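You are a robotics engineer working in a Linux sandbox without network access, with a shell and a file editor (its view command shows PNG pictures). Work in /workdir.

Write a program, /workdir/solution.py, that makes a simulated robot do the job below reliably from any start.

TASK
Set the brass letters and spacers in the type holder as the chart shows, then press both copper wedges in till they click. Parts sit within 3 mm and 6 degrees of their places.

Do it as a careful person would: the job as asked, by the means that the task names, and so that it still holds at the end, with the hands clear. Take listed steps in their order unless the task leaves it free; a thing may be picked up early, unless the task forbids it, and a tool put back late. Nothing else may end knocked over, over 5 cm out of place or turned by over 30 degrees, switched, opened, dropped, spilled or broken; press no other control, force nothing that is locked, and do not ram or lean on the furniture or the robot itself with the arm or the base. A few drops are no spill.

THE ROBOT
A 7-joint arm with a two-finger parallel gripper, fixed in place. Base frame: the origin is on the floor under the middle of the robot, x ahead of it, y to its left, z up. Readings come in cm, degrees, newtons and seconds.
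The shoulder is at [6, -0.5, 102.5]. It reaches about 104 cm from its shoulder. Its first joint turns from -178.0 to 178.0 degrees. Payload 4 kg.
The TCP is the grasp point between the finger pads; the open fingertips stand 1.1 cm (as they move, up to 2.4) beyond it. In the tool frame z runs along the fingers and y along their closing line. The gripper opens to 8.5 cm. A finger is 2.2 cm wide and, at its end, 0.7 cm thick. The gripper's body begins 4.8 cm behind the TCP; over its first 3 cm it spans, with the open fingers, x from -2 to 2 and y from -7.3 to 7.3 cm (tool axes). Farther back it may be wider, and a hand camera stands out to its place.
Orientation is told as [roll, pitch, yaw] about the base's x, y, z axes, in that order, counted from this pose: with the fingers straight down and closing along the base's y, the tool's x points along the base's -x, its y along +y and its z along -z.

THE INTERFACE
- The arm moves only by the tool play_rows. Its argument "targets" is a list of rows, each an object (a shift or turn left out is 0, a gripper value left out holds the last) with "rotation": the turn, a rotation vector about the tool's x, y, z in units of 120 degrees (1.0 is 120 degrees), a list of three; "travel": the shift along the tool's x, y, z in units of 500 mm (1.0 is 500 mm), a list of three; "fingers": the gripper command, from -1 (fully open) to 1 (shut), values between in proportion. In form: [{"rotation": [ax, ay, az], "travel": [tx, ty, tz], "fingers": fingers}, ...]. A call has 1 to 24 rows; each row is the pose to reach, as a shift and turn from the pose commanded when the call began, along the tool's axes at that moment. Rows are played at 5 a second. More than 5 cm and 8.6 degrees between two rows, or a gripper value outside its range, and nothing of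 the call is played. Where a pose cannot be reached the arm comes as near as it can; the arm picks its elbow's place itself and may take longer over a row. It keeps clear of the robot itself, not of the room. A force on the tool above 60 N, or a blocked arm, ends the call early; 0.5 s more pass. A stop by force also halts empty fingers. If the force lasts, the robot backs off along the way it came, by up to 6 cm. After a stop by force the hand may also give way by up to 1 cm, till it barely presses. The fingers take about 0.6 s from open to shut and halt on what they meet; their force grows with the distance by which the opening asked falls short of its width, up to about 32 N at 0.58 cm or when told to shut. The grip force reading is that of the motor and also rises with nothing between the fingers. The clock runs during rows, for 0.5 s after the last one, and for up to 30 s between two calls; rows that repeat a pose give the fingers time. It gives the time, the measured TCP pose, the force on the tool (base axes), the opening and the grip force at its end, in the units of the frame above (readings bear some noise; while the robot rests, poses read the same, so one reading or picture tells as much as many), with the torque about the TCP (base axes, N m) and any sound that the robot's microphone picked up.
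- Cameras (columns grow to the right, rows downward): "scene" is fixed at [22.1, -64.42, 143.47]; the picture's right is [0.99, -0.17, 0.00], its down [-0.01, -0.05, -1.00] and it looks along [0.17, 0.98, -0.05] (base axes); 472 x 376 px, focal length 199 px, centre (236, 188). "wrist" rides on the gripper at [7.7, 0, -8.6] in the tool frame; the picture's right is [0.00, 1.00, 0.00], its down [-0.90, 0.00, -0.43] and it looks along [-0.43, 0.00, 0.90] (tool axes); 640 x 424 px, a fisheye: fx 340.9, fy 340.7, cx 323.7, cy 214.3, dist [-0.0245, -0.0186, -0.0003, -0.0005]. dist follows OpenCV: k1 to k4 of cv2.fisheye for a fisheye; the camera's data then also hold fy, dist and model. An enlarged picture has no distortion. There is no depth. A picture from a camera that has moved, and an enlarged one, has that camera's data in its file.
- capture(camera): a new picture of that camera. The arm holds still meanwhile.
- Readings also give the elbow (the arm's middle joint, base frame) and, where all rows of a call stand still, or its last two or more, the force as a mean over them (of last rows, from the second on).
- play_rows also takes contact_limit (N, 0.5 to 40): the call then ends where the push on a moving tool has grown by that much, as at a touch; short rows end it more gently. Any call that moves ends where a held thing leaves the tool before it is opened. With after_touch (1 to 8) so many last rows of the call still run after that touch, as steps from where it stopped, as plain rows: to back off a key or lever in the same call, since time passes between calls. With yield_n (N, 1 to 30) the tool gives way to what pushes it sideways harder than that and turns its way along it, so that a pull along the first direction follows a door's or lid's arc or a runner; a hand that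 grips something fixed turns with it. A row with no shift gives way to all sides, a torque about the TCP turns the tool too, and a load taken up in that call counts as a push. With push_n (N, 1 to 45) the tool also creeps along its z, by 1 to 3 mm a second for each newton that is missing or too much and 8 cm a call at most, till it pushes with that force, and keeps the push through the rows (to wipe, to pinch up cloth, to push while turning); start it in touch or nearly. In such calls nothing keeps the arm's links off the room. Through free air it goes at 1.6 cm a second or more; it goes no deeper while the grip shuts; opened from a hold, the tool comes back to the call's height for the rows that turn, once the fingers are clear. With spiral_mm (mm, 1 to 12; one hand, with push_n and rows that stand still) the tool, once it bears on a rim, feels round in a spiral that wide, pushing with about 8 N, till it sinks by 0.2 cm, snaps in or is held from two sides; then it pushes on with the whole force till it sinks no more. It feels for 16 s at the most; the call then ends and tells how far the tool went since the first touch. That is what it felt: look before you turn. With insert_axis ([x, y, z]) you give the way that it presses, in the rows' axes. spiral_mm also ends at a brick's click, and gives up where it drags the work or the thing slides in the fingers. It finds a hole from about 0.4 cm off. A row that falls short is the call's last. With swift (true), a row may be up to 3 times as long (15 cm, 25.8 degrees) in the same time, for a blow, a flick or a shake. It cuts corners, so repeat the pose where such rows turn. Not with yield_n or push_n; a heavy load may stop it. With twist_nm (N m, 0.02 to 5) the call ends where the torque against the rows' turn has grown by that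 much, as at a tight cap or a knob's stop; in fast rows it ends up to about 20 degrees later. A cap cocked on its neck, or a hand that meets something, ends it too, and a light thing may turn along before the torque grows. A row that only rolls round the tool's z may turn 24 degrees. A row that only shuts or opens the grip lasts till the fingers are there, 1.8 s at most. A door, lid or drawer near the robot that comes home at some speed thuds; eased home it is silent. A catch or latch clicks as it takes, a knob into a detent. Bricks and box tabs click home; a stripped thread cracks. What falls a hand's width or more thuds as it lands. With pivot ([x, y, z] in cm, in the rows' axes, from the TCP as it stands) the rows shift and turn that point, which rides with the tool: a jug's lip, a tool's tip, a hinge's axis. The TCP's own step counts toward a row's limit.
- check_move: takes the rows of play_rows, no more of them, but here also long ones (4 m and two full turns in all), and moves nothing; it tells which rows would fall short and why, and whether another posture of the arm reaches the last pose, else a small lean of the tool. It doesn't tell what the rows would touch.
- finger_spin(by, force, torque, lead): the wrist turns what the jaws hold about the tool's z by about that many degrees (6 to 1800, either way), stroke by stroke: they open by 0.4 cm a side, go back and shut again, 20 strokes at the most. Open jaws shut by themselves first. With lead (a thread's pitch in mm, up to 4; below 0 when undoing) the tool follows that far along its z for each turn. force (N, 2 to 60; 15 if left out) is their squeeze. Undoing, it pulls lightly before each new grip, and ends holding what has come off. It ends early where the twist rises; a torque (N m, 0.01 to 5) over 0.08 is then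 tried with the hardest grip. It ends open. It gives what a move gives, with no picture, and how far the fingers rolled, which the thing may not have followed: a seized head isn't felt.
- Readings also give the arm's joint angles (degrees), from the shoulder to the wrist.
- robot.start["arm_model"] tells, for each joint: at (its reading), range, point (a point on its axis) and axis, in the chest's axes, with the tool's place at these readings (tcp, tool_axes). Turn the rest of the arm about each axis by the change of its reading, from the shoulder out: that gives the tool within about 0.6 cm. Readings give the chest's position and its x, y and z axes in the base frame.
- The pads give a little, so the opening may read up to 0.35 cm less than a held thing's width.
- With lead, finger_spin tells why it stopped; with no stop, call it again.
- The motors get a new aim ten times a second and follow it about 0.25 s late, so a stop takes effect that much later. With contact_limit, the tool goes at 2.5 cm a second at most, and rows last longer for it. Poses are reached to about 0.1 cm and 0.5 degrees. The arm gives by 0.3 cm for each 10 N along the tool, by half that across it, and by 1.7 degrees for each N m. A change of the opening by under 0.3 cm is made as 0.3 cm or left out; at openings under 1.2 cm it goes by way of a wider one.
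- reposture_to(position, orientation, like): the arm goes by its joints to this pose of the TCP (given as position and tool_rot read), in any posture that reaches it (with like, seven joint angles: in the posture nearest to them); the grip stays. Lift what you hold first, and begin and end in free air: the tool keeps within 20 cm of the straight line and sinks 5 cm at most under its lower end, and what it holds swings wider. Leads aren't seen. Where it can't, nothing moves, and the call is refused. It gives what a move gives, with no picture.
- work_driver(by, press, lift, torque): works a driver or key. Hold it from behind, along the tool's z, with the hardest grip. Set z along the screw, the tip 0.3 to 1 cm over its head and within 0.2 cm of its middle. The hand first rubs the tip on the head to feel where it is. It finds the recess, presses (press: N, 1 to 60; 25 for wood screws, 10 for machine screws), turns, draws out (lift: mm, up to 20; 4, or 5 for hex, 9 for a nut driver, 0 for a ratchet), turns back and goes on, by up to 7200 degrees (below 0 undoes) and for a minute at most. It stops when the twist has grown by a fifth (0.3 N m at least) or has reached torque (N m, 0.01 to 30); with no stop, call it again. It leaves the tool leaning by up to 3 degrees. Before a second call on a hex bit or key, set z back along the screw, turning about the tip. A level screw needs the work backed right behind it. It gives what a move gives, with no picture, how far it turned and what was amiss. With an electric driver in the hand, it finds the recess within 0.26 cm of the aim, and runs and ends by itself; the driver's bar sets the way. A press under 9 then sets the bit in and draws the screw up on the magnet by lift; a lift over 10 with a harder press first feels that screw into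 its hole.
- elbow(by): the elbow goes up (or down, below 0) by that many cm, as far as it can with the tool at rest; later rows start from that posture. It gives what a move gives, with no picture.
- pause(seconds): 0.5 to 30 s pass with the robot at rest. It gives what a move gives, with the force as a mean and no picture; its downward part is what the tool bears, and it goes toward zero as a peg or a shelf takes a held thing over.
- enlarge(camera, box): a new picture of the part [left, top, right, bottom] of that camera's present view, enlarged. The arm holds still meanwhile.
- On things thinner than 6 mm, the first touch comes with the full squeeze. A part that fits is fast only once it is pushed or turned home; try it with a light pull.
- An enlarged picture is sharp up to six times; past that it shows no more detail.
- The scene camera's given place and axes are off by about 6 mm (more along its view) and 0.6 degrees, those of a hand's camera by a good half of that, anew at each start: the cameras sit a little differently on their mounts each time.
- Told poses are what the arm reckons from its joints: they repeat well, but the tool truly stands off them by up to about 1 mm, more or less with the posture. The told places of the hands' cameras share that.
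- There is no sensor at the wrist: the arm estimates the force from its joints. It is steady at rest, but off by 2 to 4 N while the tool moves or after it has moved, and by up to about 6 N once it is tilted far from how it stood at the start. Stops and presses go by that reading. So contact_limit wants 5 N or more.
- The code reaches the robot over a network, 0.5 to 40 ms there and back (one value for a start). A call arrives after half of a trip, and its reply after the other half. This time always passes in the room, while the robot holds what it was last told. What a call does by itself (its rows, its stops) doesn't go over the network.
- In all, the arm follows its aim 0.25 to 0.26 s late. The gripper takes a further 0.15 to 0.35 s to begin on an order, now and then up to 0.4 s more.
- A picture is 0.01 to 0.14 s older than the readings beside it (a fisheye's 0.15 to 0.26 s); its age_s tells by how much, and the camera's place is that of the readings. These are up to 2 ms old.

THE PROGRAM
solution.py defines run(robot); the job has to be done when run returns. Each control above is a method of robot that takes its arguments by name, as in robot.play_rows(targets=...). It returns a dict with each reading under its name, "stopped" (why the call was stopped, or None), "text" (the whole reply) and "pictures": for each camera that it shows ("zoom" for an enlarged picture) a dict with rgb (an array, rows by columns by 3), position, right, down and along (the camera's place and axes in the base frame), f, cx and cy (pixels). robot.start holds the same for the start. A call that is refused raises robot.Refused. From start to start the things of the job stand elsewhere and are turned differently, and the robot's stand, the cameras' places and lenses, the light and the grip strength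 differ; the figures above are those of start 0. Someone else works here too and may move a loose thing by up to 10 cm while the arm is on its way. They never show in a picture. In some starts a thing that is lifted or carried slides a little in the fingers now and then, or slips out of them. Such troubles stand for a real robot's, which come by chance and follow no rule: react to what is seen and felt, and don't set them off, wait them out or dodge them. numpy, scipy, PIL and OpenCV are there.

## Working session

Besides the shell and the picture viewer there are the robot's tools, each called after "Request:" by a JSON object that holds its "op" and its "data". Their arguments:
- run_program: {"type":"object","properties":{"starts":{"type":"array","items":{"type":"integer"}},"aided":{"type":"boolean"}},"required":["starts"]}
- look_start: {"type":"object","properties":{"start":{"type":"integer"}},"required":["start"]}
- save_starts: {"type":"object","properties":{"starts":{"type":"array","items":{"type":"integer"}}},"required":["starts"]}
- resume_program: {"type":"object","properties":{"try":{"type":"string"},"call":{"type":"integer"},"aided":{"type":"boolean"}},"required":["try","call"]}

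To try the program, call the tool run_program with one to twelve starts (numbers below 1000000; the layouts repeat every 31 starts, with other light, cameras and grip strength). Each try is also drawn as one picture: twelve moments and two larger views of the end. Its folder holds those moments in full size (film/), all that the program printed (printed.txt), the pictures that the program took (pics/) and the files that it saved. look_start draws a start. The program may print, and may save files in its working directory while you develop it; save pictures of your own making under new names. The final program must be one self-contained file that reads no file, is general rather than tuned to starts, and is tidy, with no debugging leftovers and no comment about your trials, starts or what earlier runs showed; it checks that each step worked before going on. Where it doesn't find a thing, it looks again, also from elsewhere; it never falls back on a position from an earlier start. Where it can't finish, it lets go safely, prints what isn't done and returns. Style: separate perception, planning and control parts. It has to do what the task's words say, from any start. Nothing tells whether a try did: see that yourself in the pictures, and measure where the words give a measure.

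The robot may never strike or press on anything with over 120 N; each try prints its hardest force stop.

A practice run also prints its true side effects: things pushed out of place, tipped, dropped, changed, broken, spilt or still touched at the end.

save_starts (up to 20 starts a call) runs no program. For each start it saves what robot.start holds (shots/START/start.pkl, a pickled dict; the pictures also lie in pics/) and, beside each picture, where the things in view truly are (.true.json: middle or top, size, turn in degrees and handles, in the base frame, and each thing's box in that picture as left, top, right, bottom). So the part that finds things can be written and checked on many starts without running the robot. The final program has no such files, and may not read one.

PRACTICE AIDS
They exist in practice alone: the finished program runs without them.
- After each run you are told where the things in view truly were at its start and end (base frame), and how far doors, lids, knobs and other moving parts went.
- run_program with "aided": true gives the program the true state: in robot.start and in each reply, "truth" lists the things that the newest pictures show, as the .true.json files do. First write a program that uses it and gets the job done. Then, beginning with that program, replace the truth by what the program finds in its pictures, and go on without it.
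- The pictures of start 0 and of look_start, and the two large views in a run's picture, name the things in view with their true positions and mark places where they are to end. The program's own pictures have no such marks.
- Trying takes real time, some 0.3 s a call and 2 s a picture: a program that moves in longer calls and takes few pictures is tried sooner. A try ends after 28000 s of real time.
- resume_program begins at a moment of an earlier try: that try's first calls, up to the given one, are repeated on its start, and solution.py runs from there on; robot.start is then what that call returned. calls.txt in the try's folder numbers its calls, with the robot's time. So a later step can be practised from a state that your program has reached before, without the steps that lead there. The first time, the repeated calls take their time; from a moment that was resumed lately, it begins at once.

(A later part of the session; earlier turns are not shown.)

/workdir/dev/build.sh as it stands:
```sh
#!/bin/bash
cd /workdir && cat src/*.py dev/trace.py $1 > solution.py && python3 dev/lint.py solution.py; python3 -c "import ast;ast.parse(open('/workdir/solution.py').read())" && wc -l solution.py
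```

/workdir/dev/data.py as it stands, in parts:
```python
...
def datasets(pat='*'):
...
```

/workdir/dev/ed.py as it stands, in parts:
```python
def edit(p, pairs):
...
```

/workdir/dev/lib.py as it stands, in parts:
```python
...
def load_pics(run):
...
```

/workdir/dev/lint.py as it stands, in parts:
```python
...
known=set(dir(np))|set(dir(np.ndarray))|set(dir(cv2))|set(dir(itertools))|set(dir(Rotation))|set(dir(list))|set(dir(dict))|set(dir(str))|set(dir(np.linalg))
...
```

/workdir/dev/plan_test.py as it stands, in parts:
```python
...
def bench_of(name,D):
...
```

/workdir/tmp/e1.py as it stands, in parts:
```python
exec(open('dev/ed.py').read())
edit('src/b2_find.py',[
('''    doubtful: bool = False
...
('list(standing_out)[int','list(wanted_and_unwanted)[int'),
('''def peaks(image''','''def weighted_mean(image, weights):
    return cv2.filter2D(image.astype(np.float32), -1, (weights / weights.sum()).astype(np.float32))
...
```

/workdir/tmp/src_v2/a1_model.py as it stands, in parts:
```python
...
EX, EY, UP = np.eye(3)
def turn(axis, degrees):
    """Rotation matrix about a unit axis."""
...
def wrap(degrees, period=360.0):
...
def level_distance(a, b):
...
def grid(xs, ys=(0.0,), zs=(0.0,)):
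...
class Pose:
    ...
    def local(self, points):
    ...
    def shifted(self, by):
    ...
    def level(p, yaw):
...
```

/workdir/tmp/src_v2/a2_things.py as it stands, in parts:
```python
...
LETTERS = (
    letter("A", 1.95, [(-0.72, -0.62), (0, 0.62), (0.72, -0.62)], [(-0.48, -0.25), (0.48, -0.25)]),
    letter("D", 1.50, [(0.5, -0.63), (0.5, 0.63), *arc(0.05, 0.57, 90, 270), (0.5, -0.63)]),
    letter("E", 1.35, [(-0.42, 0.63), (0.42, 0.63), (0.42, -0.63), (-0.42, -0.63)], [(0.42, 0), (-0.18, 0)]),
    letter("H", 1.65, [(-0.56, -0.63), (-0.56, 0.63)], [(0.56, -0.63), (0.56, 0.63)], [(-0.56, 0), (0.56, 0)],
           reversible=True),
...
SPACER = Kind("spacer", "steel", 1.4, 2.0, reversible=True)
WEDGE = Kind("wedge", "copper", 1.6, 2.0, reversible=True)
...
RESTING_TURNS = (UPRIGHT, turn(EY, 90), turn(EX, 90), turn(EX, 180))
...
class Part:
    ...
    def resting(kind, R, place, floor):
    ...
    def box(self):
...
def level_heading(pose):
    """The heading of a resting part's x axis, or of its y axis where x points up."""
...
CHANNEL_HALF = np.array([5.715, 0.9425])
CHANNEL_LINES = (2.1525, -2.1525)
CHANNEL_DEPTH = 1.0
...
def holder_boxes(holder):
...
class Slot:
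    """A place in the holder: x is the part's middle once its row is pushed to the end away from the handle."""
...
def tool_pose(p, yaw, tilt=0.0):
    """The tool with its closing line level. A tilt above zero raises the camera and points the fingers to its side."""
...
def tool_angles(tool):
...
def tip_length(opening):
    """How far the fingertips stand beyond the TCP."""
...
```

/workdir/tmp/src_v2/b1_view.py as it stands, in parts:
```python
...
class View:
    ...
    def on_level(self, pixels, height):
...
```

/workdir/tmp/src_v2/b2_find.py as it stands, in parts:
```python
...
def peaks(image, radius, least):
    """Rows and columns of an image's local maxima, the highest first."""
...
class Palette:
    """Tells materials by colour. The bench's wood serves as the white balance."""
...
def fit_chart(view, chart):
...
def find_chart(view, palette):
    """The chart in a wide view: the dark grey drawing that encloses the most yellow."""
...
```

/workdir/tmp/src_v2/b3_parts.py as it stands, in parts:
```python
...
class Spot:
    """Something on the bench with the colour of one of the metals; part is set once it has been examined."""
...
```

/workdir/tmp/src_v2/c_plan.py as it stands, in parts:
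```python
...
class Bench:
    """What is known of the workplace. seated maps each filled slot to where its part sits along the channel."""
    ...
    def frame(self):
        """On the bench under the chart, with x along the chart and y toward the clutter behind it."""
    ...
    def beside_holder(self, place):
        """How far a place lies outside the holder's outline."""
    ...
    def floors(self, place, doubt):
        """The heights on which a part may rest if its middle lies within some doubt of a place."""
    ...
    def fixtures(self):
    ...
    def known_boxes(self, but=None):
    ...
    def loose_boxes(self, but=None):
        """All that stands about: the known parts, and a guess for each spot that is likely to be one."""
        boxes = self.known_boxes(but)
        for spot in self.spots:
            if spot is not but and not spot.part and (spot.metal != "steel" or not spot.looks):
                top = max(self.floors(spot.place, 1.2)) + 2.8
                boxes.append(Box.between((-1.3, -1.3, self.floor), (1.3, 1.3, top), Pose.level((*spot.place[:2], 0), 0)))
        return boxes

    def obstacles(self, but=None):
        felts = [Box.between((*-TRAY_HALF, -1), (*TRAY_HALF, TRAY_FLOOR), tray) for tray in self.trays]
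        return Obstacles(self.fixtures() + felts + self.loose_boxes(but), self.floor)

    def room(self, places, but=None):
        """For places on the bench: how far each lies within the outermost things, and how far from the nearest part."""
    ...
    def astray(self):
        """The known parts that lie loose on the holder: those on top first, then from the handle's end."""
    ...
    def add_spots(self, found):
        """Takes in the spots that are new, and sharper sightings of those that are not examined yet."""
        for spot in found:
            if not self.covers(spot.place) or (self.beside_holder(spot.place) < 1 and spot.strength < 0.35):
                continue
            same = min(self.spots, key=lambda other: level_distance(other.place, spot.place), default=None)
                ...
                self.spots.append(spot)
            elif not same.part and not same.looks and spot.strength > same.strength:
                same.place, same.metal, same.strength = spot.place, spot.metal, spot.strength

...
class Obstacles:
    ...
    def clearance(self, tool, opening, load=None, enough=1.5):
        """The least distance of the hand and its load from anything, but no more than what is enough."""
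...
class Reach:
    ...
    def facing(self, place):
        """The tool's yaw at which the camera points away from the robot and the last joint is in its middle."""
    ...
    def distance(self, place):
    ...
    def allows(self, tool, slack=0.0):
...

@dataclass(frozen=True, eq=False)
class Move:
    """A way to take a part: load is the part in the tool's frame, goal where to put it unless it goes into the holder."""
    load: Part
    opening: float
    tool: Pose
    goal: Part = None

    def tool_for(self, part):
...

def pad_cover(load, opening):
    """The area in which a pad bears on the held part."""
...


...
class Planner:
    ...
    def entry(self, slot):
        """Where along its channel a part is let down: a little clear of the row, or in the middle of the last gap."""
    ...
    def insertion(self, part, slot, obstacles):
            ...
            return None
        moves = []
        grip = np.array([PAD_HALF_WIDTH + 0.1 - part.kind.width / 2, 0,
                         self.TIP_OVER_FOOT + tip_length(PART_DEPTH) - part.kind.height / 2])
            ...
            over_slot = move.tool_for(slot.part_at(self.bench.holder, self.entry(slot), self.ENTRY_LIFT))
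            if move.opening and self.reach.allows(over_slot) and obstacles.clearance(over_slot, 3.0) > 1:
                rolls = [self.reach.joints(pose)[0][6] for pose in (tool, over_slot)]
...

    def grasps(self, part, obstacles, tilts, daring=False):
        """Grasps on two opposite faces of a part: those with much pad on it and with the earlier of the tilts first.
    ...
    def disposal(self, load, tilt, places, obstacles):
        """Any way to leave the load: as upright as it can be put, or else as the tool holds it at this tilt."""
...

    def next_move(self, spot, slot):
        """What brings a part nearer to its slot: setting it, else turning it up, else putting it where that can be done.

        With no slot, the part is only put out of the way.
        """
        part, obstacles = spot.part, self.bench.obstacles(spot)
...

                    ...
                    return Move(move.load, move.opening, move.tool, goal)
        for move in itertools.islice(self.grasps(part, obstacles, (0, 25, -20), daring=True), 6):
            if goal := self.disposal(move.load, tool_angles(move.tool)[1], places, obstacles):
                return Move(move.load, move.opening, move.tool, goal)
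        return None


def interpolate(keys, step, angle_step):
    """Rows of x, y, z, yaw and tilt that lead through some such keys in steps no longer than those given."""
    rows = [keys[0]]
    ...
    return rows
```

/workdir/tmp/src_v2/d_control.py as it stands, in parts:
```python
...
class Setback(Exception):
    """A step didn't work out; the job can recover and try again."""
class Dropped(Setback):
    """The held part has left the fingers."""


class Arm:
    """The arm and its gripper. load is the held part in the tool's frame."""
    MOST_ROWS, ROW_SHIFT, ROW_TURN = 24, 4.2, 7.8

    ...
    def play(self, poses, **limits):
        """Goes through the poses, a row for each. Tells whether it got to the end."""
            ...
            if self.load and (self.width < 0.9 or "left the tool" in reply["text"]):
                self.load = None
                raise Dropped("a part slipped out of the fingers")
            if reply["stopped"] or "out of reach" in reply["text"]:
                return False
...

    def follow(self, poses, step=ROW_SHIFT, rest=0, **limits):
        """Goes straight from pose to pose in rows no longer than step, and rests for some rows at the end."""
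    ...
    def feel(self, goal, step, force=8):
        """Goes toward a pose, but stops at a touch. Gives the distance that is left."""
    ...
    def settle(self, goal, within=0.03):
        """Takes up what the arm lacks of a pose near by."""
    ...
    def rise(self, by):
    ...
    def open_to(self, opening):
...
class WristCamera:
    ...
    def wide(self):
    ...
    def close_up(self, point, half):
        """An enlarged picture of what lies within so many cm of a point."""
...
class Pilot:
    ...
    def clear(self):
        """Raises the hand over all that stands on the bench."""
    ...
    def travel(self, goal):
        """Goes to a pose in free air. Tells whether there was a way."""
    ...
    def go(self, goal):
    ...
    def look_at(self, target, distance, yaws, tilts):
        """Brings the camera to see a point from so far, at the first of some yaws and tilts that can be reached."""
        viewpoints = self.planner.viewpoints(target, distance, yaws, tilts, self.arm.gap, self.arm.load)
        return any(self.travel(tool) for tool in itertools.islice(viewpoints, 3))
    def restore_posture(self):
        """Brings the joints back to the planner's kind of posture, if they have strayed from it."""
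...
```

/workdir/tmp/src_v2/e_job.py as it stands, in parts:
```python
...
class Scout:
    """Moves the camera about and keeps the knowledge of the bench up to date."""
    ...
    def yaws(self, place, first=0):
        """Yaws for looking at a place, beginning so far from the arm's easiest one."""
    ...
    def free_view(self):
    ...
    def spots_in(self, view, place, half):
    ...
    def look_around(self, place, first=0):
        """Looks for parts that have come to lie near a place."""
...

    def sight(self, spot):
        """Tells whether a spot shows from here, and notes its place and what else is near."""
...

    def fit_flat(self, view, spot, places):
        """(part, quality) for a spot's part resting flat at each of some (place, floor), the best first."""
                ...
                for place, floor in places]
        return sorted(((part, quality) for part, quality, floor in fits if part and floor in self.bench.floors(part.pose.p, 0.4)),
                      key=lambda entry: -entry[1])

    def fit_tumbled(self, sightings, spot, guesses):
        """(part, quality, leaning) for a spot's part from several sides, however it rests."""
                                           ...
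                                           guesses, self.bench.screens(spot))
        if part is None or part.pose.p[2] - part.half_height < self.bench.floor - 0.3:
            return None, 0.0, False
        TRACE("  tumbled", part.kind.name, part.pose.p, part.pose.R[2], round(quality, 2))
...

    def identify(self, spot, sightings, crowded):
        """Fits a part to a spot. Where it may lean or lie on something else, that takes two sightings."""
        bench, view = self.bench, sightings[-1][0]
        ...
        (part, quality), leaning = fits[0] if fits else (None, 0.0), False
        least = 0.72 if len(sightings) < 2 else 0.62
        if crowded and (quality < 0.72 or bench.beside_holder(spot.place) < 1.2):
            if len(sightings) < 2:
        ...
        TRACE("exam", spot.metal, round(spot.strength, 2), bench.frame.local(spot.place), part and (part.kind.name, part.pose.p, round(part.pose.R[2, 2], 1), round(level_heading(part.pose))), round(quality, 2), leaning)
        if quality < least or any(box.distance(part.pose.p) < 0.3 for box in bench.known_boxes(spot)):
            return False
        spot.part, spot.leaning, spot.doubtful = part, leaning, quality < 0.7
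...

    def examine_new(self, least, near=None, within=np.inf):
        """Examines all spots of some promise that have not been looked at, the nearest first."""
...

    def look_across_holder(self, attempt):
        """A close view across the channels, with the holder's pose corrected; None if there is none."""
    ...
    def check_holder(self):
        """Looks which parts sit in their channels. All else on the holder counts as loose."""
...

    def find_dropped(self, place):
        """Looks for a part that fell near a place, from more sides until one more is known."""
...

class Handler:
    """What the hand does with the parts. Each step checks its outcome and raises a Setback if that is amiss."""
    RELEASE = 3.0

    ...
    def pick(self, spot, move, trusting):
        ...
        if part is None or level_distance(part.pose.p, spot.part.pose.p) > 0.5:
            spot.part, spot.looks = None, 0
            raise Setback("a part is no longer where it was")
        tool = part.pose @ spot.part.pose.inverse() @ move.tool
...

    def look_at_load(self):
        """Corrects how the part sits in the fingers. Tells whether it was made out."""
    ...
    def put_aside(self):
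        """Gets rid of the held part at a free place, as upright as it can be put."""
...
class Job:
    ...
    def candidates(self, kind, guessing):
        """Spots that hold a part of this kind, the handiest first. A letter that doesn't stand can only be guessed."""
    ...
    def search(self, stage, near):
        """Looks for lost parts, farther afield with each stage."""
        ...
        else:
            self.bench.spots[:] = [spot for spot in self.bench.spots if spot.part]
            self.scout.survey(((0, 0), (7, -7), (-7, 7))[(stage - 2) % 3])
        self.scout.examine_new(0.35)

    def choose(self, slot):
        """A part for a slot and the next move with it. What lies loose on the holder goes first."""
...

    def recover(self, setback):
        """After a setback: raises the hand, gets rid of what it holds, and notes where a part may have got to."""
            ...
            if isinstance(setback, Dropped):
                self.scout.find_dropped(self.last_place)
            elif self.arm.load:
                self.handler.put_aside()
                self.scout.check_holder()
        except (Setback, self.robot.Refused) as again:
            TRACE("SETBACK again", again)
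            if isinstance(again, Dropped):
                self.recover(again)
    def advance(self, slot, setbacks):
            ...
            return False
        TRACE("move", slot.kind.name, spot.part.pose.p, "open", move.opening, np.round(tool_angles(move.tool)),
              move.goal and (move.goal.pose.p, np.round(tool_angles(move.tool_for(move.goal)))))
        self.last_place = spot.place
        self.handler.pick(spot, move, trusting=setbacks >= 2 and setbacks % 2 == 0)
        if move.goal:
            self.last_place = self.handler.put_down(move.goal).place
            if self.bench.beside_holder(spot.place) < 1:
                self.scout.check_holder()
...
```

```bash
cd /workdir && grep -n "^class Spot\|^def find_spots\|^def peaks\|^def identify_part\|^def track_part" src/*.py; sed -n '/^def find_tumbled_block/,$p' src/b3_parts.py | sed -n '28,200p'; cat src/b4_check.py
```

```text
src/b2_find.py:7:def peaks(image, radius, least):
src/b3_parts.py:25:class Spot:
src/b3_parts.py:45:def find_spots(view, palette, frame, half, hidden_by, holder):
src/b4_check.py:12:def identify_part(view, palette, place, metal, floor, hidden_by):
src/b4_check.py:64:def track_part(view, palette, part, hidden_by):


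def head_frame(part):
    return Pose(part.pose(UP * (part.kind.height / 2 + GLYPH_RISE)), part.pose.R)


def glyph_score(view, part, play=0.15):
    """How well the part's head, as posed, shows its glyph."""
    return match_glyphs(view, head_frame(part), np.full(2, play), [part.kind])[0][0]


def identify_part(view, palette, place, metal, floor, hidden_by):
    """The part of that metal which rests on the floor near a place, with a quality between 0 and 1."""
    rests = RESTING_TURNS
    if metal == "brass":
        part, quality = fit_part(view, find_letter(view, place, floor, 1.0)[0], hidden_by)
        score = glyph_score(view, part)
        if score > 0.72 and quality > 0.55:
            return part, (score + quality) / 2
        rests = RESTING_TURNS[1:]
    fits = find_block(view, palette, place, floor, 1.0, KINDS_OF[metal], rests, hidden_by)
    return fits[0] if fits else (None, 0.0)


def flat_margin(view, part, up, axis, side):
    """How far inside one of its edges the flat of the part's upper face ends; the foot's chamfer makes it end early."""
    half, along, steps = part.kind.half, 3 - up - axis, span(0.25, 0.01)
    points = np.zeros((21, len(steps), 3))
    points[..., up] = half[up] * np.sign(part.pose.R[2, up])
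    points[..., along] = np.linspace(-0.6, 0.6, 21)[:, None] * half[along]
    points[..., axis] = side * (half[axis] + steps)
    profile = np.log(view.sample(part.pose(points)).mean(axis=0) + 4)
    changing = np.flatnonzero(np.linalg.norm(profile[2:] - profile[:-2], axis=1) > 0.035)
    return -steps[changing[0] + 1] if len(changing) and changing[0] > 3 else None


def chamfer_evidence(view, part):
    """Above zero where the chamfer shows at the part's foot as posed, below zero where it shows at its head."""
    up = int(np.argmax(np.abs(part.pose.R[2])))
    if part.lying:
        foot, head = (flat_margin(view, part, up, 2, side) for side in (-1, 1))
        return 0.0 if foot is None or head is None else 4 * (foot - head)
    margins = [flat_margin(view, part, up, axis, side) for axis in (0, 1) for side in (-1, 1)]
    margins = [margin for margin in margins if margin is not None]
    return 2 * sum(CHAMFER - margin for margin in margins) * np.sign(part.pose.R[2, 2])


def head_evidence(view, palette, part, hidden_by):
    """Above zero where the picture agrees with which end is the part's head, below zero where it is the other end."""
    evidence = 0.0
    for sign, way in ((1, part), (-1, part.reversed())):
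        way, quality = fit_part(view, way, hidden_by)
        evidence += sign * quality
        if part.kind is SPACER:
            evidence += sign * chamfer_evidence(view, way) / 2
        if part.kind.strokes and angle_between(way.pose.R[:, 2], view.camera.p - way.pose.p) < 70:
            face = way.pose(grid(span(0.5, 0.05), span(0.7, 0.05), (way.kind.height / 2,)))[None]
            shown = view.shows(face, hidden_by)
            if shown.mean() > 0.4:
                evidence += sign * np.clip(2 * (0.85 - palette.brass(view.sample(face))[shown].mean()), -0.3, 0.3)
    return float(evidence)


def track_part(view, palette, part, hidden_by):
    """The part again, if it rests within some millimetres and degrees of where it was."""
    guesses = [Pose(part.pose.p, turn(UP, angle) @ part.pose.R) for angle in span(12, 3)]
    found = search_outline(view.crop(part.pose.p, 3, 22), part.kind.outline, guesses,
                           grid(span(0.6, 0.05), span(0.6, 0.05)), hidden_by)
    fits = [fit_part(view, Part(part.kind, pose), hidden_by, np.array([0.15, 0.15, 0, 0, 0, 3]))
            for pose in [part.pose] + [pose for _, pose in found[:1]]]
    part, quality = max(fits, key=lambda entry: entry[1])
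    looks_right = glyph_score(view, part) if part.upright and part.kind.strokes else face_share(view, palette, part)
    TRACE("track", part.kind.name, round(quality, 2), round(looks_right, 2))
    return part if quality > 0.55 and looks_right > 0.5 else None


def fit_held(view, tool, part):
    """The part between the pads, where it can shift and turn only in their plane; None if it isn't made out."""
    def fitted(pose, freedom):
        pose, quality = fit_outline([view], part.kind.outline, pose, np.array(freedom), 0.2, axes=tool.R, tolerance=0.025)
        found = Part(part.kind, pose)
        return found, (quality + glyph_score(view, found, 0.06)) / 2 if part.kind.strokes else quality

    guesses = [Pose(part.pose.p, turn(tool.R[:, 1], angle) @ part.pose.R) for angle in span(32, 4)]
    shifts = grid(span(0.9, 0.04), (0.0,), span(0.9, 0.1)) @ tool.R.T
    starts = search_outline(view.crop(part.pose.p, 3, 30), part.kind.outline, guesses, shifts)[:4]
    slid = [fitted(pose, [0.2, 0, 0.15, 0, 3, 0]) for pose in [part.pose] + [pose for _, pose in starts]]
    steady, quality = fitted(part.pose, [0.2, 0, 0.01, 0, 0.3, 0])
    found, best = max([(steady, quality + 0.1), *slid], key=lambda entry: entry[1])
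    TRACE("held", part.kind.name, "steady %.2f" % quality, "slid %.2f" % max(q for _, q in slid),
          tool.R.T @ (found.pose.p - part.pose.p), round(angle_between(found.pose.R[:, 2], part.pose.R[:, 2]), 1))
    return found if best > 0.6 else None


def find_seated(view, palette, holder, slot, near, play, hidden_by):
    """Where along its channel the slot's part sits, or None if none sits there straight and all the way down.

    The view has to look across the channel: a part that stands too high then seems to stand beside it.
    """
    part = slot.part_at(holder, near)
    if slot.kind.strokes:
        head = head_frame(part)
        frames = [Pose(head.p, turn(UP, angle) @ head.R) for angle in span(3, 1.5)]
        score, _, place = max((match_glyphs(view, frame, np.array([play, 0.5]), [slot.kind])[0] for frame in frames),
                              key=lambda entry: entry[0])
        seen = score > 0.65
    else:
        shifts = grid(span(play, 0.04), span(0.5, 0.04)) @ holder.R.T
        found = search_outline(view.crop(part.pose.p, 2 + play, 25), slot.kind.head_outline, [part.pose], shifts, hidden_by)
        if not found:
            return None
        pose, score = fit_outline([view], slot.kind.head_outline, found[0][1], np.array([0.1, 0.1, 0, 0, 0, 1]), 0.1, hidden_by)
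        place, seen = pose.p, score > 0.5 and face_share(view, palette, Part(slot.kind, pose)) > 0.6
        if seen and slot.kind is SPACER:
            head = pose(grid(span(0.5, 0.1), span(0.7, 0.1), (SPACER.height / 2,)))[None]
            grey = holder_colour(view, holder, hidden_by)
            seen = grey is not None and palette.steel_on(view.sample(head), grey).mean() > 0.7
    x, y, _ = holder.local(place)
    SEAT.append("%s %.2f %+.2f %+.2f" % (slot.kind.name[:2], score, x - slot.x, y - slot.y))
    return float(x) if seen and abs(y - slot.y) < 0.2 else None
```

```bash
cd /workdir && python3 - <<'E'
s=open('tmp/e1.py').read()
s=s.replace("edit('src/b2_find.py',[","edit('src/b3_parts.py',[")
s=s.replace("('''def peaks(image''','''def weighted_mean","])\nedit('src/b2_find.py',[('''def peaks(image''','''def weighted_mean")
open('tmp/e1.py','w').write(s)
E
python3 tmp/e1.py; cat > dev/spots_test.py <<'E'
exec(open('/workdir/dev/lib.py').read())
import re
for run in sys.argv[1:]:
    get=load_pics(run); L=open(f'/workdir/runs/{run}/log.txt').read().split('\n')
    cal=[l for l in L if '] cal ' in l][-1]; n=[float(x) for x in re.findall(r'-?\d+\.?\d*(?:e-?\d+)?',cal.split('] cal')[1])]
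    holder=Pose.level(n[6:9],n[9])
    p0=int(re.search(r'p(\d+)',[l for l in L if '] chart' in l][0]).group(1)); p1=int(re.search(r'p(\d+)',[l for l in L if '] trays' in l][0]).group(1))
    pal=Palette(get(1)); chart=find_chart(get(p0-1),pal); chart=fit_chart(get(p0),chart)[0]
    b=Bench(holder,chart)
    true=[np.array([float(x) for x in re.findall(r'-?\d+\.?\d*',l.split("'spacer',")[1].split(']')[0])]) for l in L if 'exam steel' in l and 'spacer' in l and float(l.split()[-2])>0.78][:4]
    sc=Scout.__new__(Scout); sc.bench=b; sc.palette=pal
    for k in range(p0+1,p1+1):
        v=get(k); t=v.on_level(v.centre,b.floor)
        b.add_spots(sc.spots_in(v,t,(24,22)))
    T=[s for s in b.spots if s.metal=='steel' and any(level_distance(s.place,t)<2 for t in true)]
    print(run,'true',[round(s.strength,2) for s in T],'phantom',[(round(s.strength,2),*b.frame.local(s.place)[:2].round().astype(int).tolist()) for s in b.spots if s.metal=='steel' and s not in T],'others',sorted(round(s.strength,2) for s in b.spots if s.metal!='steel'))
    # close views near the edge
    mx=[]
    for l in L:
        if ('gone steel' in l or 'exam steel' in l) and re.search(r' -2[89]\.',l):
            k=int(re.search(r'p(\d+)',l).group(1))-('exam' in l); v=get(k)
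            if v.dist is None: continue
            t=v.on_level(v.centre,b.floor); mx.append(max([s.strength for s in sc.spots_in(v,t,(10,10)) if s.metal=='steel' and b.frame.local(s.place)[1]<-27.3],default=0))
            if len(mx)>25: break
    print('   close',np.round(mx,2))
E
python3 dev/spots_test.py 017_start6 018_start0 018_start1 018_start2 018_start3 019_start8 019_start9 2>&1 | cut -c1-330
```

```text
017_start6 true [0.69, 0.62, 0.68, 0.64] phantom [(0.21, -38, -27)] others [0.39, 0.42, 0.5, 0.54, 0.59, 0.61, 0.64, 0.67, 0.67, 0.7, 0.76, 0.8]
   close [0 0 0 0 0 0 0 0 0 0 0]
018_start0 true [0.65, 0.76, 0.63, 0.54] phantom [(0.21, 38, -17), (0.23, -35, -27), (0.22, -39, -27)] others [0.35, 0.42, 0.49, 0.6, 0.64, 0.66, 0.66, 0.72, 0.74, 0.77, 0.79, 0.8]
   close [0.25 0.   0.   0.   0.   0.   0.41 0.   0.3  0.21 0.   0.  ]
018_start1 true [0.7, 0.56, 0.72, 0.53] phantom [(0.24, 37, -18), (0.21, 0, -31)] others [0.48, 0.5, 0.51, 0.54, 0.58, 0.61, 0.61, 0.67, 0.68, 0.7, 0.7, 0.73]
   close [0.   0.71 0.23 0.27 0.   0.23 0.   0.22 0.24 0.35 0.   0.  ]
018_start2 true [0.48, 0.68, 0.57, 0.29] phantom [(0.22, 38, -17), (0.21, -39, -27)] others [0.36, 0.45, 0.53, 0.57, 0.58, 0.59, 0.64, 0.68, 0.69, 0.73, 0.75, 0.79]
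   close [0.   0.47 0.   0.22 0.   0.24 0.   0.22 0.   0.   0.37 0.   0.49 0.   0.47 0.   0.   0.   0.  ]
018_start3 true [0.47, 0.52, 0.65, 0.65] phantom [(0.28, 38, -17), (0.53, -9, -13), (0.46, 0, -13), (0.2, -1, -29), (0.4, -11, -7)] others [0.28, 0.45, 0.46, 0.47, 0.51, 0.6, 0.69, 0.69, 0.7, 0.7, 0.7, 0.74]
   close [0.   0.54 0.   0.46 0.23 0.28 0.27 0.22 0.  ]
019_start8 true [0.58, 0.56, 0.66, 0.71] phantom [(0.71, -3, -29), (0.33, -36, -28), (0.24, -50, -28)] others [0.41, 0.58, 0.64, 0.64, 0.65, 0.65, 0.67, 0.67, 0.7, 0.74, 0.77, 0.79]
   close [0.24 0.   0.   0.   0.   0.3  0.   0.   0.33 0.   0.23 0.   0.22 0.21 0.   0.25 0.   0.25 0.25 0.22 0.23 0.   0.23 0.3  0.   0.35]
019_start9 true [0.68, 0.65, 0.64, 0.45] phantom [(0.21, 38, -17), (0.24, -25, -28), (0.24, -49, -28)] others [0.39, 0.48, 0.59, 0.67, 0.71, 0.73, 0.73, 0.74, 0.74, 0.75, 0.77, 0.82]
   close [0.38 0.23 0.25 0.22 0.22 0.24 0.29 0.33 0.29 0.26 0.29 0.3  0.27 0.59 0.3  0.27 0.34 0.32 0.26 0.34 0.25 0.26 0.46 0.34 0.34 0.28]
```

```bash
cd /workdir && cat > tmp/e2.py <<'E'
exec(open('dev/ed.py').read())
edit('src/c_plan.py',[
('(spot.metal != "steel" or not spot.looks)','(spot.metal != "steel" or spot.pending)'),
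('elif not same.part and not same.looks and spot.strength','elif same.pending and spot.strength'),
('''    def obstacles(self, but=None):''','''    def has_room_for(self, spot, part):
        """Whether a part, as posed for a spot, keeps out of the holder's body and of the other known parts."""
        core = part.pose(grid(*[(-1, 0, 1)] * 3) * (part.kind.half - 0.35))
        x, y, z = self.holder.local(core).T
        in_channel = (np.abs(x) < CHANNEL_HALF[0]) & (np.abs(np.abs(y) - CHANNEL_LINES[0]) < CHANNEL_HALF[1]) & (z > -CHANNEL_DEPTH)
        in_body = (holder_boxes(self.holder)[0].distance(core) < 0) & ~in_channel
        return not in_body.any() and all(box.distance(part.pose.p) > 0.3 for box in self.known_boxes(spot))

    def gap_around(self, spot, points):
        """How far some points keep from all that stands on the bench but a spot's own part."""
        return min(box.distance(points).min() for box in self.fixtures() + self.loose_boxes(spot))

    def forget_near(self, place, within):
        for spot in self.spots:
            if level_distance(spot.place, place) < within:
                spot.forget()

    def obstacles(self, but=None):'''),
('''def pad_cover(load''','''@dataclass(frozen=True, eq=False)
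class Drag:
    """A way to pull a part out of a corner: tool has the shut fingertips on its top, way is the shift from there."""
    tool: Pose
    way: np.ndarray


def pad_cover(load'''),
('''        moves = []
        grip = np.array''','''        moves, fixtures = [], Obstacles(self.bench.fixtures(), self.bench.floor)
        grip = np.array'''),
('and obstacles.clearance(over_slot, 3.0) > 1:','and fixtures.clearance(over_slot, 3.0) > 1:'),
('''    def next_move(self, spot, slot):
        """What brings a part nearer to its slot: setting it, else turning it up, else putting it where that can be done.

        With no slot, the part is only put out of the way.
''','''    def drag(self, spot, obstacles):
        """The pull that gets a part farthest from all else, and not out toward the bench's edges."""
        bench, part, options = self.bench, spot.part, []
        corners = part.box.corners()
        footprint = np.vstack([corners, (corners + np.roll(corners, 1, axis=0)) / 2, (corners + np.roll(corners, 2, axis=0)) / 2])
        footprint[:, 2] = corners[:, 2].min() + 0.25
        least_gap = min(0.2, bench.gap_around(spot, footprint) - 0.15)
        least_inside = min(2.0, bench.room(part.pose.p)[0] - 0.5)
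        top = np.array([*part.pose.p[:2], corners[:, 2].max() + tip_length(0)])
        for angle, length in itertools.product(range(0, 360, 20), (2.5, 4.0)):
            way = turn(UP, angle)[:, 0] * length
            gaps = [bench.gap_around(spot, footprint + way * share) for share in (0.1, 0.25, 0.5, 0.75, 1.0)]
            if min(gaps) > least_gap and gaps[-1] > 0.8 and bench.room(part.pose.p + way)[0] > least_inside:
                options.append((min(gaps[-1], 3.0) - 0.1 * length, way))
        for (_, way), ahead, spin in itertools.product(sorted(options, key=lambda entry: -entry[0]), (0, 0.4), (0, 180, 90, 270)):
            tool = tool_pose(top + way / np.linalg.norm(way) * ahead, level_heading(part.pose) + spin)
            if all(self.reach.allows(pose) and obstacles.clearance(pose.shifted(UP * -0.1), 0.0) > 0.05
                   for pose in (tool, tool.shifted(way / 2), tool.shifted(way))):
                return Drag(tool, way)
        return None

    def rescue(self, spot, places, obstacles):
        """For a part that is hemmed in: a drag while that has not been tried twice, else a daring grasp."""
        part = spot.part
        if not spot.leaning and self.bench.gap_around(spot, part.pose.p) > 5:
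            return None
        drag = self.drag(spot, obstacles) if self.bench.beside_holder(part.pose.p) > 0.3 else None
        if drag and spot.drags < 2:
            return drag
        for move in itertools.islice(self.grasps(part, obstacles, (0, 25, -20), daring=True), 6):
            if goal := self.disposal(move.load, tool_angles(move.tool)[1], places, obstacles):
                return Move(move.load, move.opening, move.tool, goal)
        return drag

    def next_move(self, spot, slot):
        """What brings a part nearer to its slot: setting it, else turning it up, else putting it where that can be done.

        With no slot, the part is only put out of the way.
'''),
(('''        for move in itertools.islice(self.grasps(part, obstacles, (0, 25, -20), daring=True), 6):
            if goal := self.disposal(move.load, tool_angles(move.tool)[1], places, obstacles):
                return Move(move.load, move.opening, move.tool, goal)
        return None

''','\ndef interpolate'),'''        return self.rescue(spot, places, obstacles)

'''),
])
edit('src/d_control.py',[
('''        viewpoints = self.planner.viewpoints(''','''        self.restore_posture()
        viewpoints = self.planner.viewpoints('''),
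])
edit('src/e_job.py',[
(('    def sight(self, spot):','    def fit_flat('),'''    def sight(self, view, spot):
        """Tells whether a spot shows in a view, and notes its place and the coloured spots near it."""
        seen = self.spots_in(view, spot.place, (10, 10))
        same = min(seen, key=lambda other: level_distance(other.place, spot.place), default=None)
        there = same is not None and level_distance(same.place, spot.place) < 2.4
        if there:
            spot.place, spot.metal = same.place, same.metal
        self.bench.add_spots([other for other in seen if other.strength > 0.35 and other.metal != "steel"])
        return there

    def examine(self, spot):
        """Finds out from near by what a spot is and how it rests. Tells whether it is a part; if it is gone, it is forgotten."""
        bench, aside = self.bench, (0, 30, -30)[spot.looks % 3]
        self.free_view()
        spot.part, spot.pending, spot.looks = None, False, spot.looks + 1
        crowded = any(box.distance(spot.place) < 2.5 for box in bench.fixtures() + bench.known_boxes(spot))
        sightings, earlier, misses = [], [], 0
        for first in (0, 75, -75, 140)[:4 if crowded else 2]:
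            if not self.pilot.look_at(spot.place, self.NEAR, self.yaws(spot.place, first + aside), (0, 48, 12, 38)):
                continue
            if self.sight(wide := self.camera.wide(), spot):
                sightings.append((self.camera.close_up(spot.place, 3.3), spot.place))
                if self.identify(spot, sightings, earlier, crowded):
                    bench.add_spots([other for other in self.spots_in(wide, spot.place, (10, 10)) if other.strength > 0.35])
                    return True
            elif (misses := misses + 1) > crowded:
                TRACE("gone", spot.metal, bench.frame.local(spot.place), round(spot.strength, 2))
                bench.spots.remove(spot)
                break
        return False

'''),
('''        return sorted(((part, quality) for part, quality, floor in fits if part and floor in self.bench.floors(part.pose.p, 0.4)),
                      key=lambda entry: -entry[1])
''','''        return sorted(((part, quality) for part, quality, floor in fits
                       if part and floor in self.bench.floors(part.pose.p, 0.4) and self.bench.has_room_for(spot, part)),
                      key=lambda entry: -entry[1])
'''),
('''        if part is None or part.pose.p[2] - part.half_height < self.bench.floor - 0.3:
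''','''        if part is None or part.pose.p[2] - part.half_height < self.bench.floor - 0.3 or not self.bench.has_room_for(spot, part):
'''),
('''    def identify(self, spot, sightings, crowded):
        """Fits a part to a spot. Where it may lean or lie on something else, that takes two sightings."""''',
'''    def identify(self, spot, sightings, earlier, crowded):
        """Fits a part to a spot. A poor fit has to agree with an earlier one; a part that may lean takes two sightings."""'''),
('''        least = 0.72 if len(sightings) < 2 else 0.62
        if crowded and (quality < 0.72 or''','''        least = 0.62 if part and any(level_distance(part.pose.p, place) < 0.3 for place in earlier) else 0.76
        earlier += [part.pose.p] if part else []
        if crowded and (quality < 0.76 or'''),
('''        if quality < least or any(box.distance(part.pose.p) < 0.3 for box in bench.known_boxes(spot)):
''','''        if quality < least:
'''),
(('    def examine_new(self','    def look_across_holder'),'''    def waiting(self, near=None, within=np.inf):
        return [spot for spot in self.bench.spots if spot.pending and (near is None or level_distance(spot.place, near) < within)]

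    def examine_new(self, least, near=None, within=np.inf):
        """Examines all spots of some promise that have not been looked at, the nearest first."""
        for _ in range(25):
            if promising := [spot for spot in self.waiting(near, within) if spot.promise > least]:
                self.examine(min(promising, key=lambda spot: level_distance(spot.place, self.arm.tool.p)))

    def find_one_more(self, metal, near=None, within=np.inf):
        """Examines spots, the likeliest to be of a metal first, till one proves to be a part. Tells whether one did."""
        spots = sorted(self.waiting(near, within), key=lambda spot: (spot.metal != metal, -spot.strength))
        return any(self.examine(spot) for spot in spots)

'''),
(('    def find_dropped(self, place):','\n\nclass Handler'),'''    def find_dropped(self, place, metal):
        """Looks for a part that fell near a place, from more sides until one more is known. It may have struck others."""
        before = len(self.bench.known_boxes())
        for first in (0, 60, -60):
            self.look_around(place, first)
            if first == 0 and self.bench.beside_holder(place) < 8:
                self.check_holder()
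            while len(self.bench.known_boxes()) <= before and self.find_one_more(metal, place, 14):
                pass
            if len(self.bench.known_boxes()) > before:
                return
            if first == 0:
                self.bench.forget_near(place, 9)
'''),
('''            spot.part, spot.looks = None, 0
            raise Setback("a part is no longer''','''            spot.forget()
            raise Setback("a part is no longer'''),
('''            spot.part, spot.looks = None, 0
            raise Setback("the fingers met''','''            spot.forget()
            raise Setback("the fingers met'''),
('''            spot.part, spot.looks = None, 0
            raise Setback("the fingers didn't''','''            spot.forget()
            raise Setback("the fingers didn't'''),
('''    def look_at_load(self):''','''    def drag(self, spot, drag):
        """Pulls a part over the bench, pressing lightly on it with the shut fingertips."""
        arm, hover = self.arm, self.planner.hover(drag.tool, 0.0)
        self.pilot.clear()
        arm.opening = 0.0
        self.pilot.go(hover)
        arm.settle(hover, 0.08)
        spot.forget()
        spot.drags += 1
        if not 0.15 < arm.feel(drag.tool.shifted(UP * -0.6), 0.15, 5) < 1.2:
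            raise Setback("the fingertips didn't meet the part")
        TRACE("drag", drag.way, arm.tool.p - drag.tool.p)
        arm.follow([arm.tool.shifted(drag.way)], 0.25, push_n=6)
        TRACE("dragged", arm.tool.p - drag.tool.p)
        spot.place = spot.place + drag.way * 0.6
        self.pilot.clear()

    def look_at_load(self):'''),
('''            self.bench.spots[:] = [spot for spot in self.bench.spots if spot.part]
''','''            self.bench.spots[:] = [spot for spot in self.bench.spots if spot.part]
            self.bench.forget_near(near, 20 * (stage - 2))
'''),
('''(stage - 2) % 3])
        self.scout.examine_new(0.35)
''','''(stage - 2) % 3])
'''),
(('    def choose(self, slot):','    def recover('),'''    def known_move(self, slot):
        """A known part for a slot and the next move with it, or None. What lies loose on the holder goes first."""
        wanted = self.candidates(slot.kind, guessing=False) or self.candidates(slot.kind, guessing=True)
        for spot in self.bench.astray() + wanted:
            self.scout.examine_new(-1, spot.place, 5)
            if move := self.planner.next_move(spot, slot if spot in wanted else None):
                return spot, move
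            TRACE("no move", spot.part.kind.name, spot.part.pose.p)
        return None

    def choose(self, slot):
        """A part for a slot and the next move with it, after searching as long as it takes."""
        for stage in range(6):
            if stage:
                self.search(stage - 1, self.last_place)
            self.scout.examine_new(0.35)
            while not (chosen := self.known_move(slot)) and self.scout.find_one_more(slot.kind.metal):
                pass
            if chosen:
                return chosen
        return None, None

'''),
('self.scout.find_dropped(self.last_place)','self.scout.find_dropped(self.last_place, setback.metal)'),
('''                self.handler.put_aside()
                self.scout.check_holder()
''','''                self.handler.put_aside()
                self.scout.check_holder()
                for spot in self.bench.spots:
                    spot.pending |= not spot.part and self.bench.beside_holder(spot.place) < 1
'''),
('''        TRACE("move", slot.kind.name, spot.part.pose.p, "open"''','''        self.last_place = spot.place
        if isinstance(move, Drag):
            self.handler.drag(spot, move)
            return True
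        TRACE("move", slot.kind.name, spot.part.pose.p, "open"'''),
('''        self.last_place = spot.place
        self.handler.pick(''','''        self.handler.pick('''),
])
edit('src/d_control.py',[
('''    """The held part has left the fingers."""
''','''    """The held part has left the fingers."""

    def __init__(self, part):
        super().__init__("a part slipped out of the fingers")
        self.metal = part.kind.metal
'''),
('''                self.load = None
                raise Dropped("a part slipped out of the fingers")
''','''                lost, self.load = self.load, None
                raise Dropped(lost)
'''),
])
E
python3 tmp/e2.py && cat > dev/trace.py <<'E'


import pickle, time
SEAT = []
np.set_printoptions(suppress=True, precision=2, linewidth=170)
LOG, PICS = [], []
T0 = time.time()
CAP = [3000]
class OutOfTime(BaseException):
    pass
def TRACE(*a):
    LOG.append('[%d p%d] ' % (time.time() - T0, len(PICS)) + ' '.join(str(x) for x in a).replace('array(', '').replace('np.float64', ''))
def KEEP(picture, arm, error):
    PICS.append(dict(pic={k: (cv2.imencode('.jpg', v, [cv2.IMWRITE_JPEG_QUALITY, 97, cv2.IMWRITE_JPEG_SAMPLING_FACTOR, cv2.IMWRITE_JPEG_SAMPLING_FACTOR_444])[1] if k == 'rgb' else v) for k, v in picture.items()}, tool=(arm.tool.p, arm.tool.R), width=arm.width, error=error.copy()))
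    if time.time() - T0 > CAP[0] or len(PICS) > 700:
        CAP[0] = 1e9
        if not CAP[1:]:
            CAP.append(1)
            raise OutOfTime()
_run = run
def run(robot):
    try:
        _run(robot)
    except OutOfTime:
        print('OUT OF TIME')
    finally:
        open('log.txt', 'w').write('\n'.join(LOG))
        pickle.dump(PICS, open('pics.pkl', 'wb'))
        print('setbacks', [l.replace('SETBACK ', '')[:42] for l in LOG if 'SETBACK' in l][:9], 'real', int(time.time() - T0), 'pics', len(PICS))
E
cat > dev/inject.py <<'E'

_RNG = np.random.default_rng(int(time.time() * 1000) % 100000)
_LEFT = [6]
_pick = Handler.pick
def pick(self, spot, move, trusting):
    _pick(self, spot, move, trusting)
    b, arm = self.bench, self.arm
    if _LEFT[0] <= 0 or _RNG.random() > 0.33:
        return
    _LEFT[0] -= 1
    r, load = _RNG.random(), arm.load
    if r < 0.4:
        # set it down in a corner
        for _ in range(30):
            s = _RNG.choice([-1, 1])
            p = b.holder((7 + _RNG.uniform(1.3, 1.6), s * _RNG.uniform(2.2, 2.5), 0))
            if b.room(p)[1] > 3.5:
                break
        else:
            return
        yaw = min((b.holder.yaw + 90 * k for k in range(4)), key=lambda y: abs(wrap(y - self.planner.reach.facing(p))))
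        tool = tool_pose((*p[:2], b.floor), yaw, tool_angles(arm.tool)[1])
        tool = tool.shifted((p - tool(arm.load.pose.p)) * (1, 1, 0))
        if not self.pilot.travel(self.planner.hover(tool, arm.gap, arm.load)):
            return
        arm.feel(arm.tool.shifted(UP * -4.3), 0.2, 5)
        TRACE("INJECT corner", arm.load.kind.name, b.holder.local(p))
        arm.rise(0.3)
        arm.open_to(round(arm.gap + 0.35, 1))
        raise Dropped(load)
    if r < 0.75:
        p = b.holder((_RNG.uniform(-7.5, 7), _RNG.uniform(-4.5, 4.5), 0))
    else:
        t = b.trays[_RNG.integers(len(b.trays))]
        a = _RNG.uniform(-1, 1); s = np.sign(t.local(b.holder.p)[0])
        p = t((s * (9.6 + _RNG.uniform(-1, 1)), a * 6, 0))
    if b.room(p)[0] < 3 or b.gap_around(None, p * (1, 1, 0) + UP * (b.floor + 2.1)) < -5:
        _LEFT[0] += 1
        return
    yaw = self.planner.reach.facing(p) + _RNG.uniform(-90, 90) if _RNG.random() < 0.5 else b.holder.yaw + 180 * _RNG.integers(2) + _RNG.normal() * 8
    tool = tool_pose((*p[:2], b.floor), yaw, _RNG.choice([0, 0, 15, 30]))
    tool = tool.shifted((p - tool(arm.load.pose.p)) * (1, 1, 0))
    if self.pilot.travel(self.planner.hover(tool, arm.gap, arm.load)):
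        TRACE("INJECT", arm.load.kind.name, b.holder.local(p))
        arm.open_to(round(arm.gap + 0.9, 1))
        arm.opening = 0.0
        arm.play([arm.tool] * 3)
        raise Dropped(load)
Handler.pick = pick
E
cat > dev/show.sh <<'E'
#!/bin/bash
# condensed log of a run
grep -v "gone steel\|exam1 \|\] holder 0.[789]\|\] track\|\] slide\|\] held\|\] seat\|\] down\|exam steel.* 0\.[0-5][0-9]* False\|exam steel.*None\|in [A-Za-z]* 0 0 0 left 0.[0-2]\|  head\|  tumbled\|\] press\|\] spots" runs/$1/log.txt | sed 's/\] move/] MOVE/; s/  */ /g; s/[()]//g; s/\. /  /g; s/ ,/,/g; s/ 1.4 *\]/]/; s/ False$//; s/  */ /g' | cut -c1-${2:-125}
E
dev/build.sh dev/inject.py; grep -n "looks" src/*.py | grep -v "looks_right"; cat dev/plan_test.py | head -60
```

```text
unused globals []
unknown attrs ['Refused', 'capture', 'choice', 'default_rng', 'enlarge', 'equations', 'fun', 'integers', 'neighbors', 'normal', 'play_rows', 'reposture_to', 'simplices', 'start', 'time', 'uniform', 'write']
unused attrs []
2505 solution.py
src/b3_parts.py:34:    looks: int = 0
src/e_job.py:9:    """A high pose near the robot from which the wrist camera looks out in one direction."""
src/e_job.py:142:        bench, aside = self.bench, (0, 30, -30)[spot.looks % 3]
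src/e_job.py:144:        spot.part, spot.pending, spot.looks = None, False, spot.looks + 1
exec(open('/workdir/dev/lib.py').read())
import time
st=pickle.load(open('shots/0/start.pkl','rb')); reach=Reach(st)
KN={k.name.lower():k for k in LETTERS}
def kind_of(n): return SPACER if n=='spacer' else WEDGE if 'wedge' in n else KN[n.split()[1]]
def bench_of(name,D):
    H=true_holder(D); views=[view_of(name,d) for d in D if d['tag']=='survey']; pal=Palette(views[2])
    ch=next(c for v in views[2:]+views if (c:=find_chart(v,pal)))
    b=Bench(H,ch); b.trays=find_trays(views,pal,Pose.level(b.frame((-9,-14,0)),ch.yaw),(53,18),b.floor)
    for t in truth_of(D):
        if t['size'][0]<3:
            k=kind_of(t['name']); R=turn(UP,t['yaw'])@(turn(EY,90) if t['tilt']>45 else np.eye(3))
            p=Part.resting(k,R,t['centre'],t['foot_top_z'][0]); b.spots.append(Spot(np.array([*p.pose.p[:2],89.9]),k.metal,1,p,looks=1))
    return b
if __name__=='__main__':
  for name,D in datasets():
    b=bench_of(name,D); pl=Planner(reach,b); out=[]; t0=time.time()
    for s in list(b.spots):
        if s.part.kind.name in 'LO': continue
        slot=Slot(s.part.kind,0,-2.1525); orig=s.part; seq=''
        start=next(pl.viewpoints(b.holder.p,20,[reach.facing(b.holder.p)],(0,50)))
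        vp=next(pl.viewpoints(s.place,20,[reach.facing(s.place)+o for o in (0,25,-25,50,-50,80,-80)],(0,48,12,38)),None)
        if vp is None or pl.path(start,reach.joints(start)[0][6],vp,8.5,None) is None: seq+='!view'
        for k in range(4):
            t1=time.time(); m=pl.next_move(s,slot)
            if m is None: seq+='X'; break
            h=pl.hover(m.tool,m.opening)
            if pl.path(start,reach.joints(start)[0][6],h,m.opening,None) is None: seq+='!p1'
            w=round(grip_width(m.load),1); h=pl.hover(m.tool,w,m.load)
            g=pl.hover(m.tool_for(m.goal),w,m.load) if m.goal else m.tool_for(slot.part_at(b.holder,-3,pl.ENTRY_LIFT))
            b.spots.remove(s); P=pl.path(h,reach.joints(h)[0][6],g,w,m.load); b.spots.append(s)
            if P is None: seq+='!p2'
            if time.time()-t1>3: seq+='(%.0fs)'%(time.time()-t1)
            if not m.goal: seq+='I'; break
            seq+='%s%d'%('f' if m.goal.upright!=s.part.upright else 'm',round(tool_angles(m.tool)[1])); s.part=m.goal; s.place=m.goal.pose.p
        s.part=orig; s.place=orig.pose.p; out.append(orig.kind.name[0]+':'+seq)
    print(name,len(b.trays),' '.join(out),'%.0fs'%(time.time()-t0))
```

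```bash
cd /workdir && sed -i 's/1,p,looks=1))/1,p,pending=False))/' dev/plan_test.py && cat > dev/drag_test.py <<'E'
src=open('/workdir/dev/plan_test.py').read().split("if __name__")[0]; exec(src)
rng=np.random.default_rng(0)
for i,(name,D) in enumerate(datasets()):
    if i%3: continue
    b=bench_of(name,D); pl=Planner(reach,b); out=[]
    for trial in range(8):
        k=rng.choice([SPACER,WEDGE,*LETTERS[:4]]); rest=RESTING_TURNS[rng.integers(4)]
        for _ in range(300):
            if trial<3: loc=(7+rng.uniform(0.9,1.8),rng.choice([-1,1])*rng.uniform(1.9,2.8),0); p=b.holder(loc)
            elif trial<6:
                t=b.trays[rng.integers(2)]; loc=(rng.choice([-1,1])*rng.uniform(7.6,8.2),rng.choice([-1,1])*rng.uniform(5.6,6.3),0); p=t(loc)
            else: loc=(rng.uniform(-9,9),rng.choice([-1,1])*rng.uniform(5.0,5.8),0); p=b.holder(loc)
            part=Part.resting(k,turn(UP,rng.uniform(0,360))@rest,p,b.floors(p,1e-6)[0])
            s=Spot(np.array([*p[:2],b.floor+1.4]),k.metal,1,part,pending=False)
            c=part.box.corners(); c[:,2]=c[:,2].min()+.2
            if 0<b.gap_around(None,c) and b.gap_around(None,c.mean(0))>.7: break
        b.spots.append(s); seq=''; t0=time.time(); slot=Slot(k,0,-2.1525)
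        for n in range(7):
            m=pl.next_move(s,slot)
            if m is None: seq+='X'; break
            if isinstance(m,Drag):
                seq+='d'; s.drags+=1; s.part=Part(k,s.part.pose.shifted(m.way)); s.place=s.place+m.way; continue
            if not m.goal: seq+='I'; break
            seq+='f' if round(m.goal.pose.R[2,2])!=round(s.part.pose.R[2,2]) else 'm'; s.part=m.goal; s.place=m.goal.pose.p
        b.spots.remove(s); out.append('%s%d:%s(%.0f)'%(k.name[0],RESTING_TURNS.index(rest) if False else [i for i,r in enumerate(RESTING_TURNS) if r is rest][0],seq,time.time()-t0))
    print(name,' '.join(out))
E
timeout 550 python3 dev/drag_test.py
```

```text
009_start33 H2:dfI(2) D2:dfI(1) H2:dmfI(2) s3:ffI(0) w3:ffI(0) A3:ffI(0) H2:dmfI(3) E0:mI(1)
009_start38 E3:dffI(2) s1:X(5) H2:dfI(2) s3:mffI(1) A0:I(0) E2:fI(0) E0:mI(0) s1:mfI(1)
010_start35 E3:dmffI(5) w0:dI(2) s0:dI(1) E2:fI(0) w3:ffI(1) E1:mfI(1) A2:mfI(1) A1:fI(0)
010_start40 H2:dfI(2) w1:dmfI(2) E1:dfI(1) E2:mfI(0) A2:fI(0) s1:mfI(1) H0:mI(0) D1:dfI(1)
```

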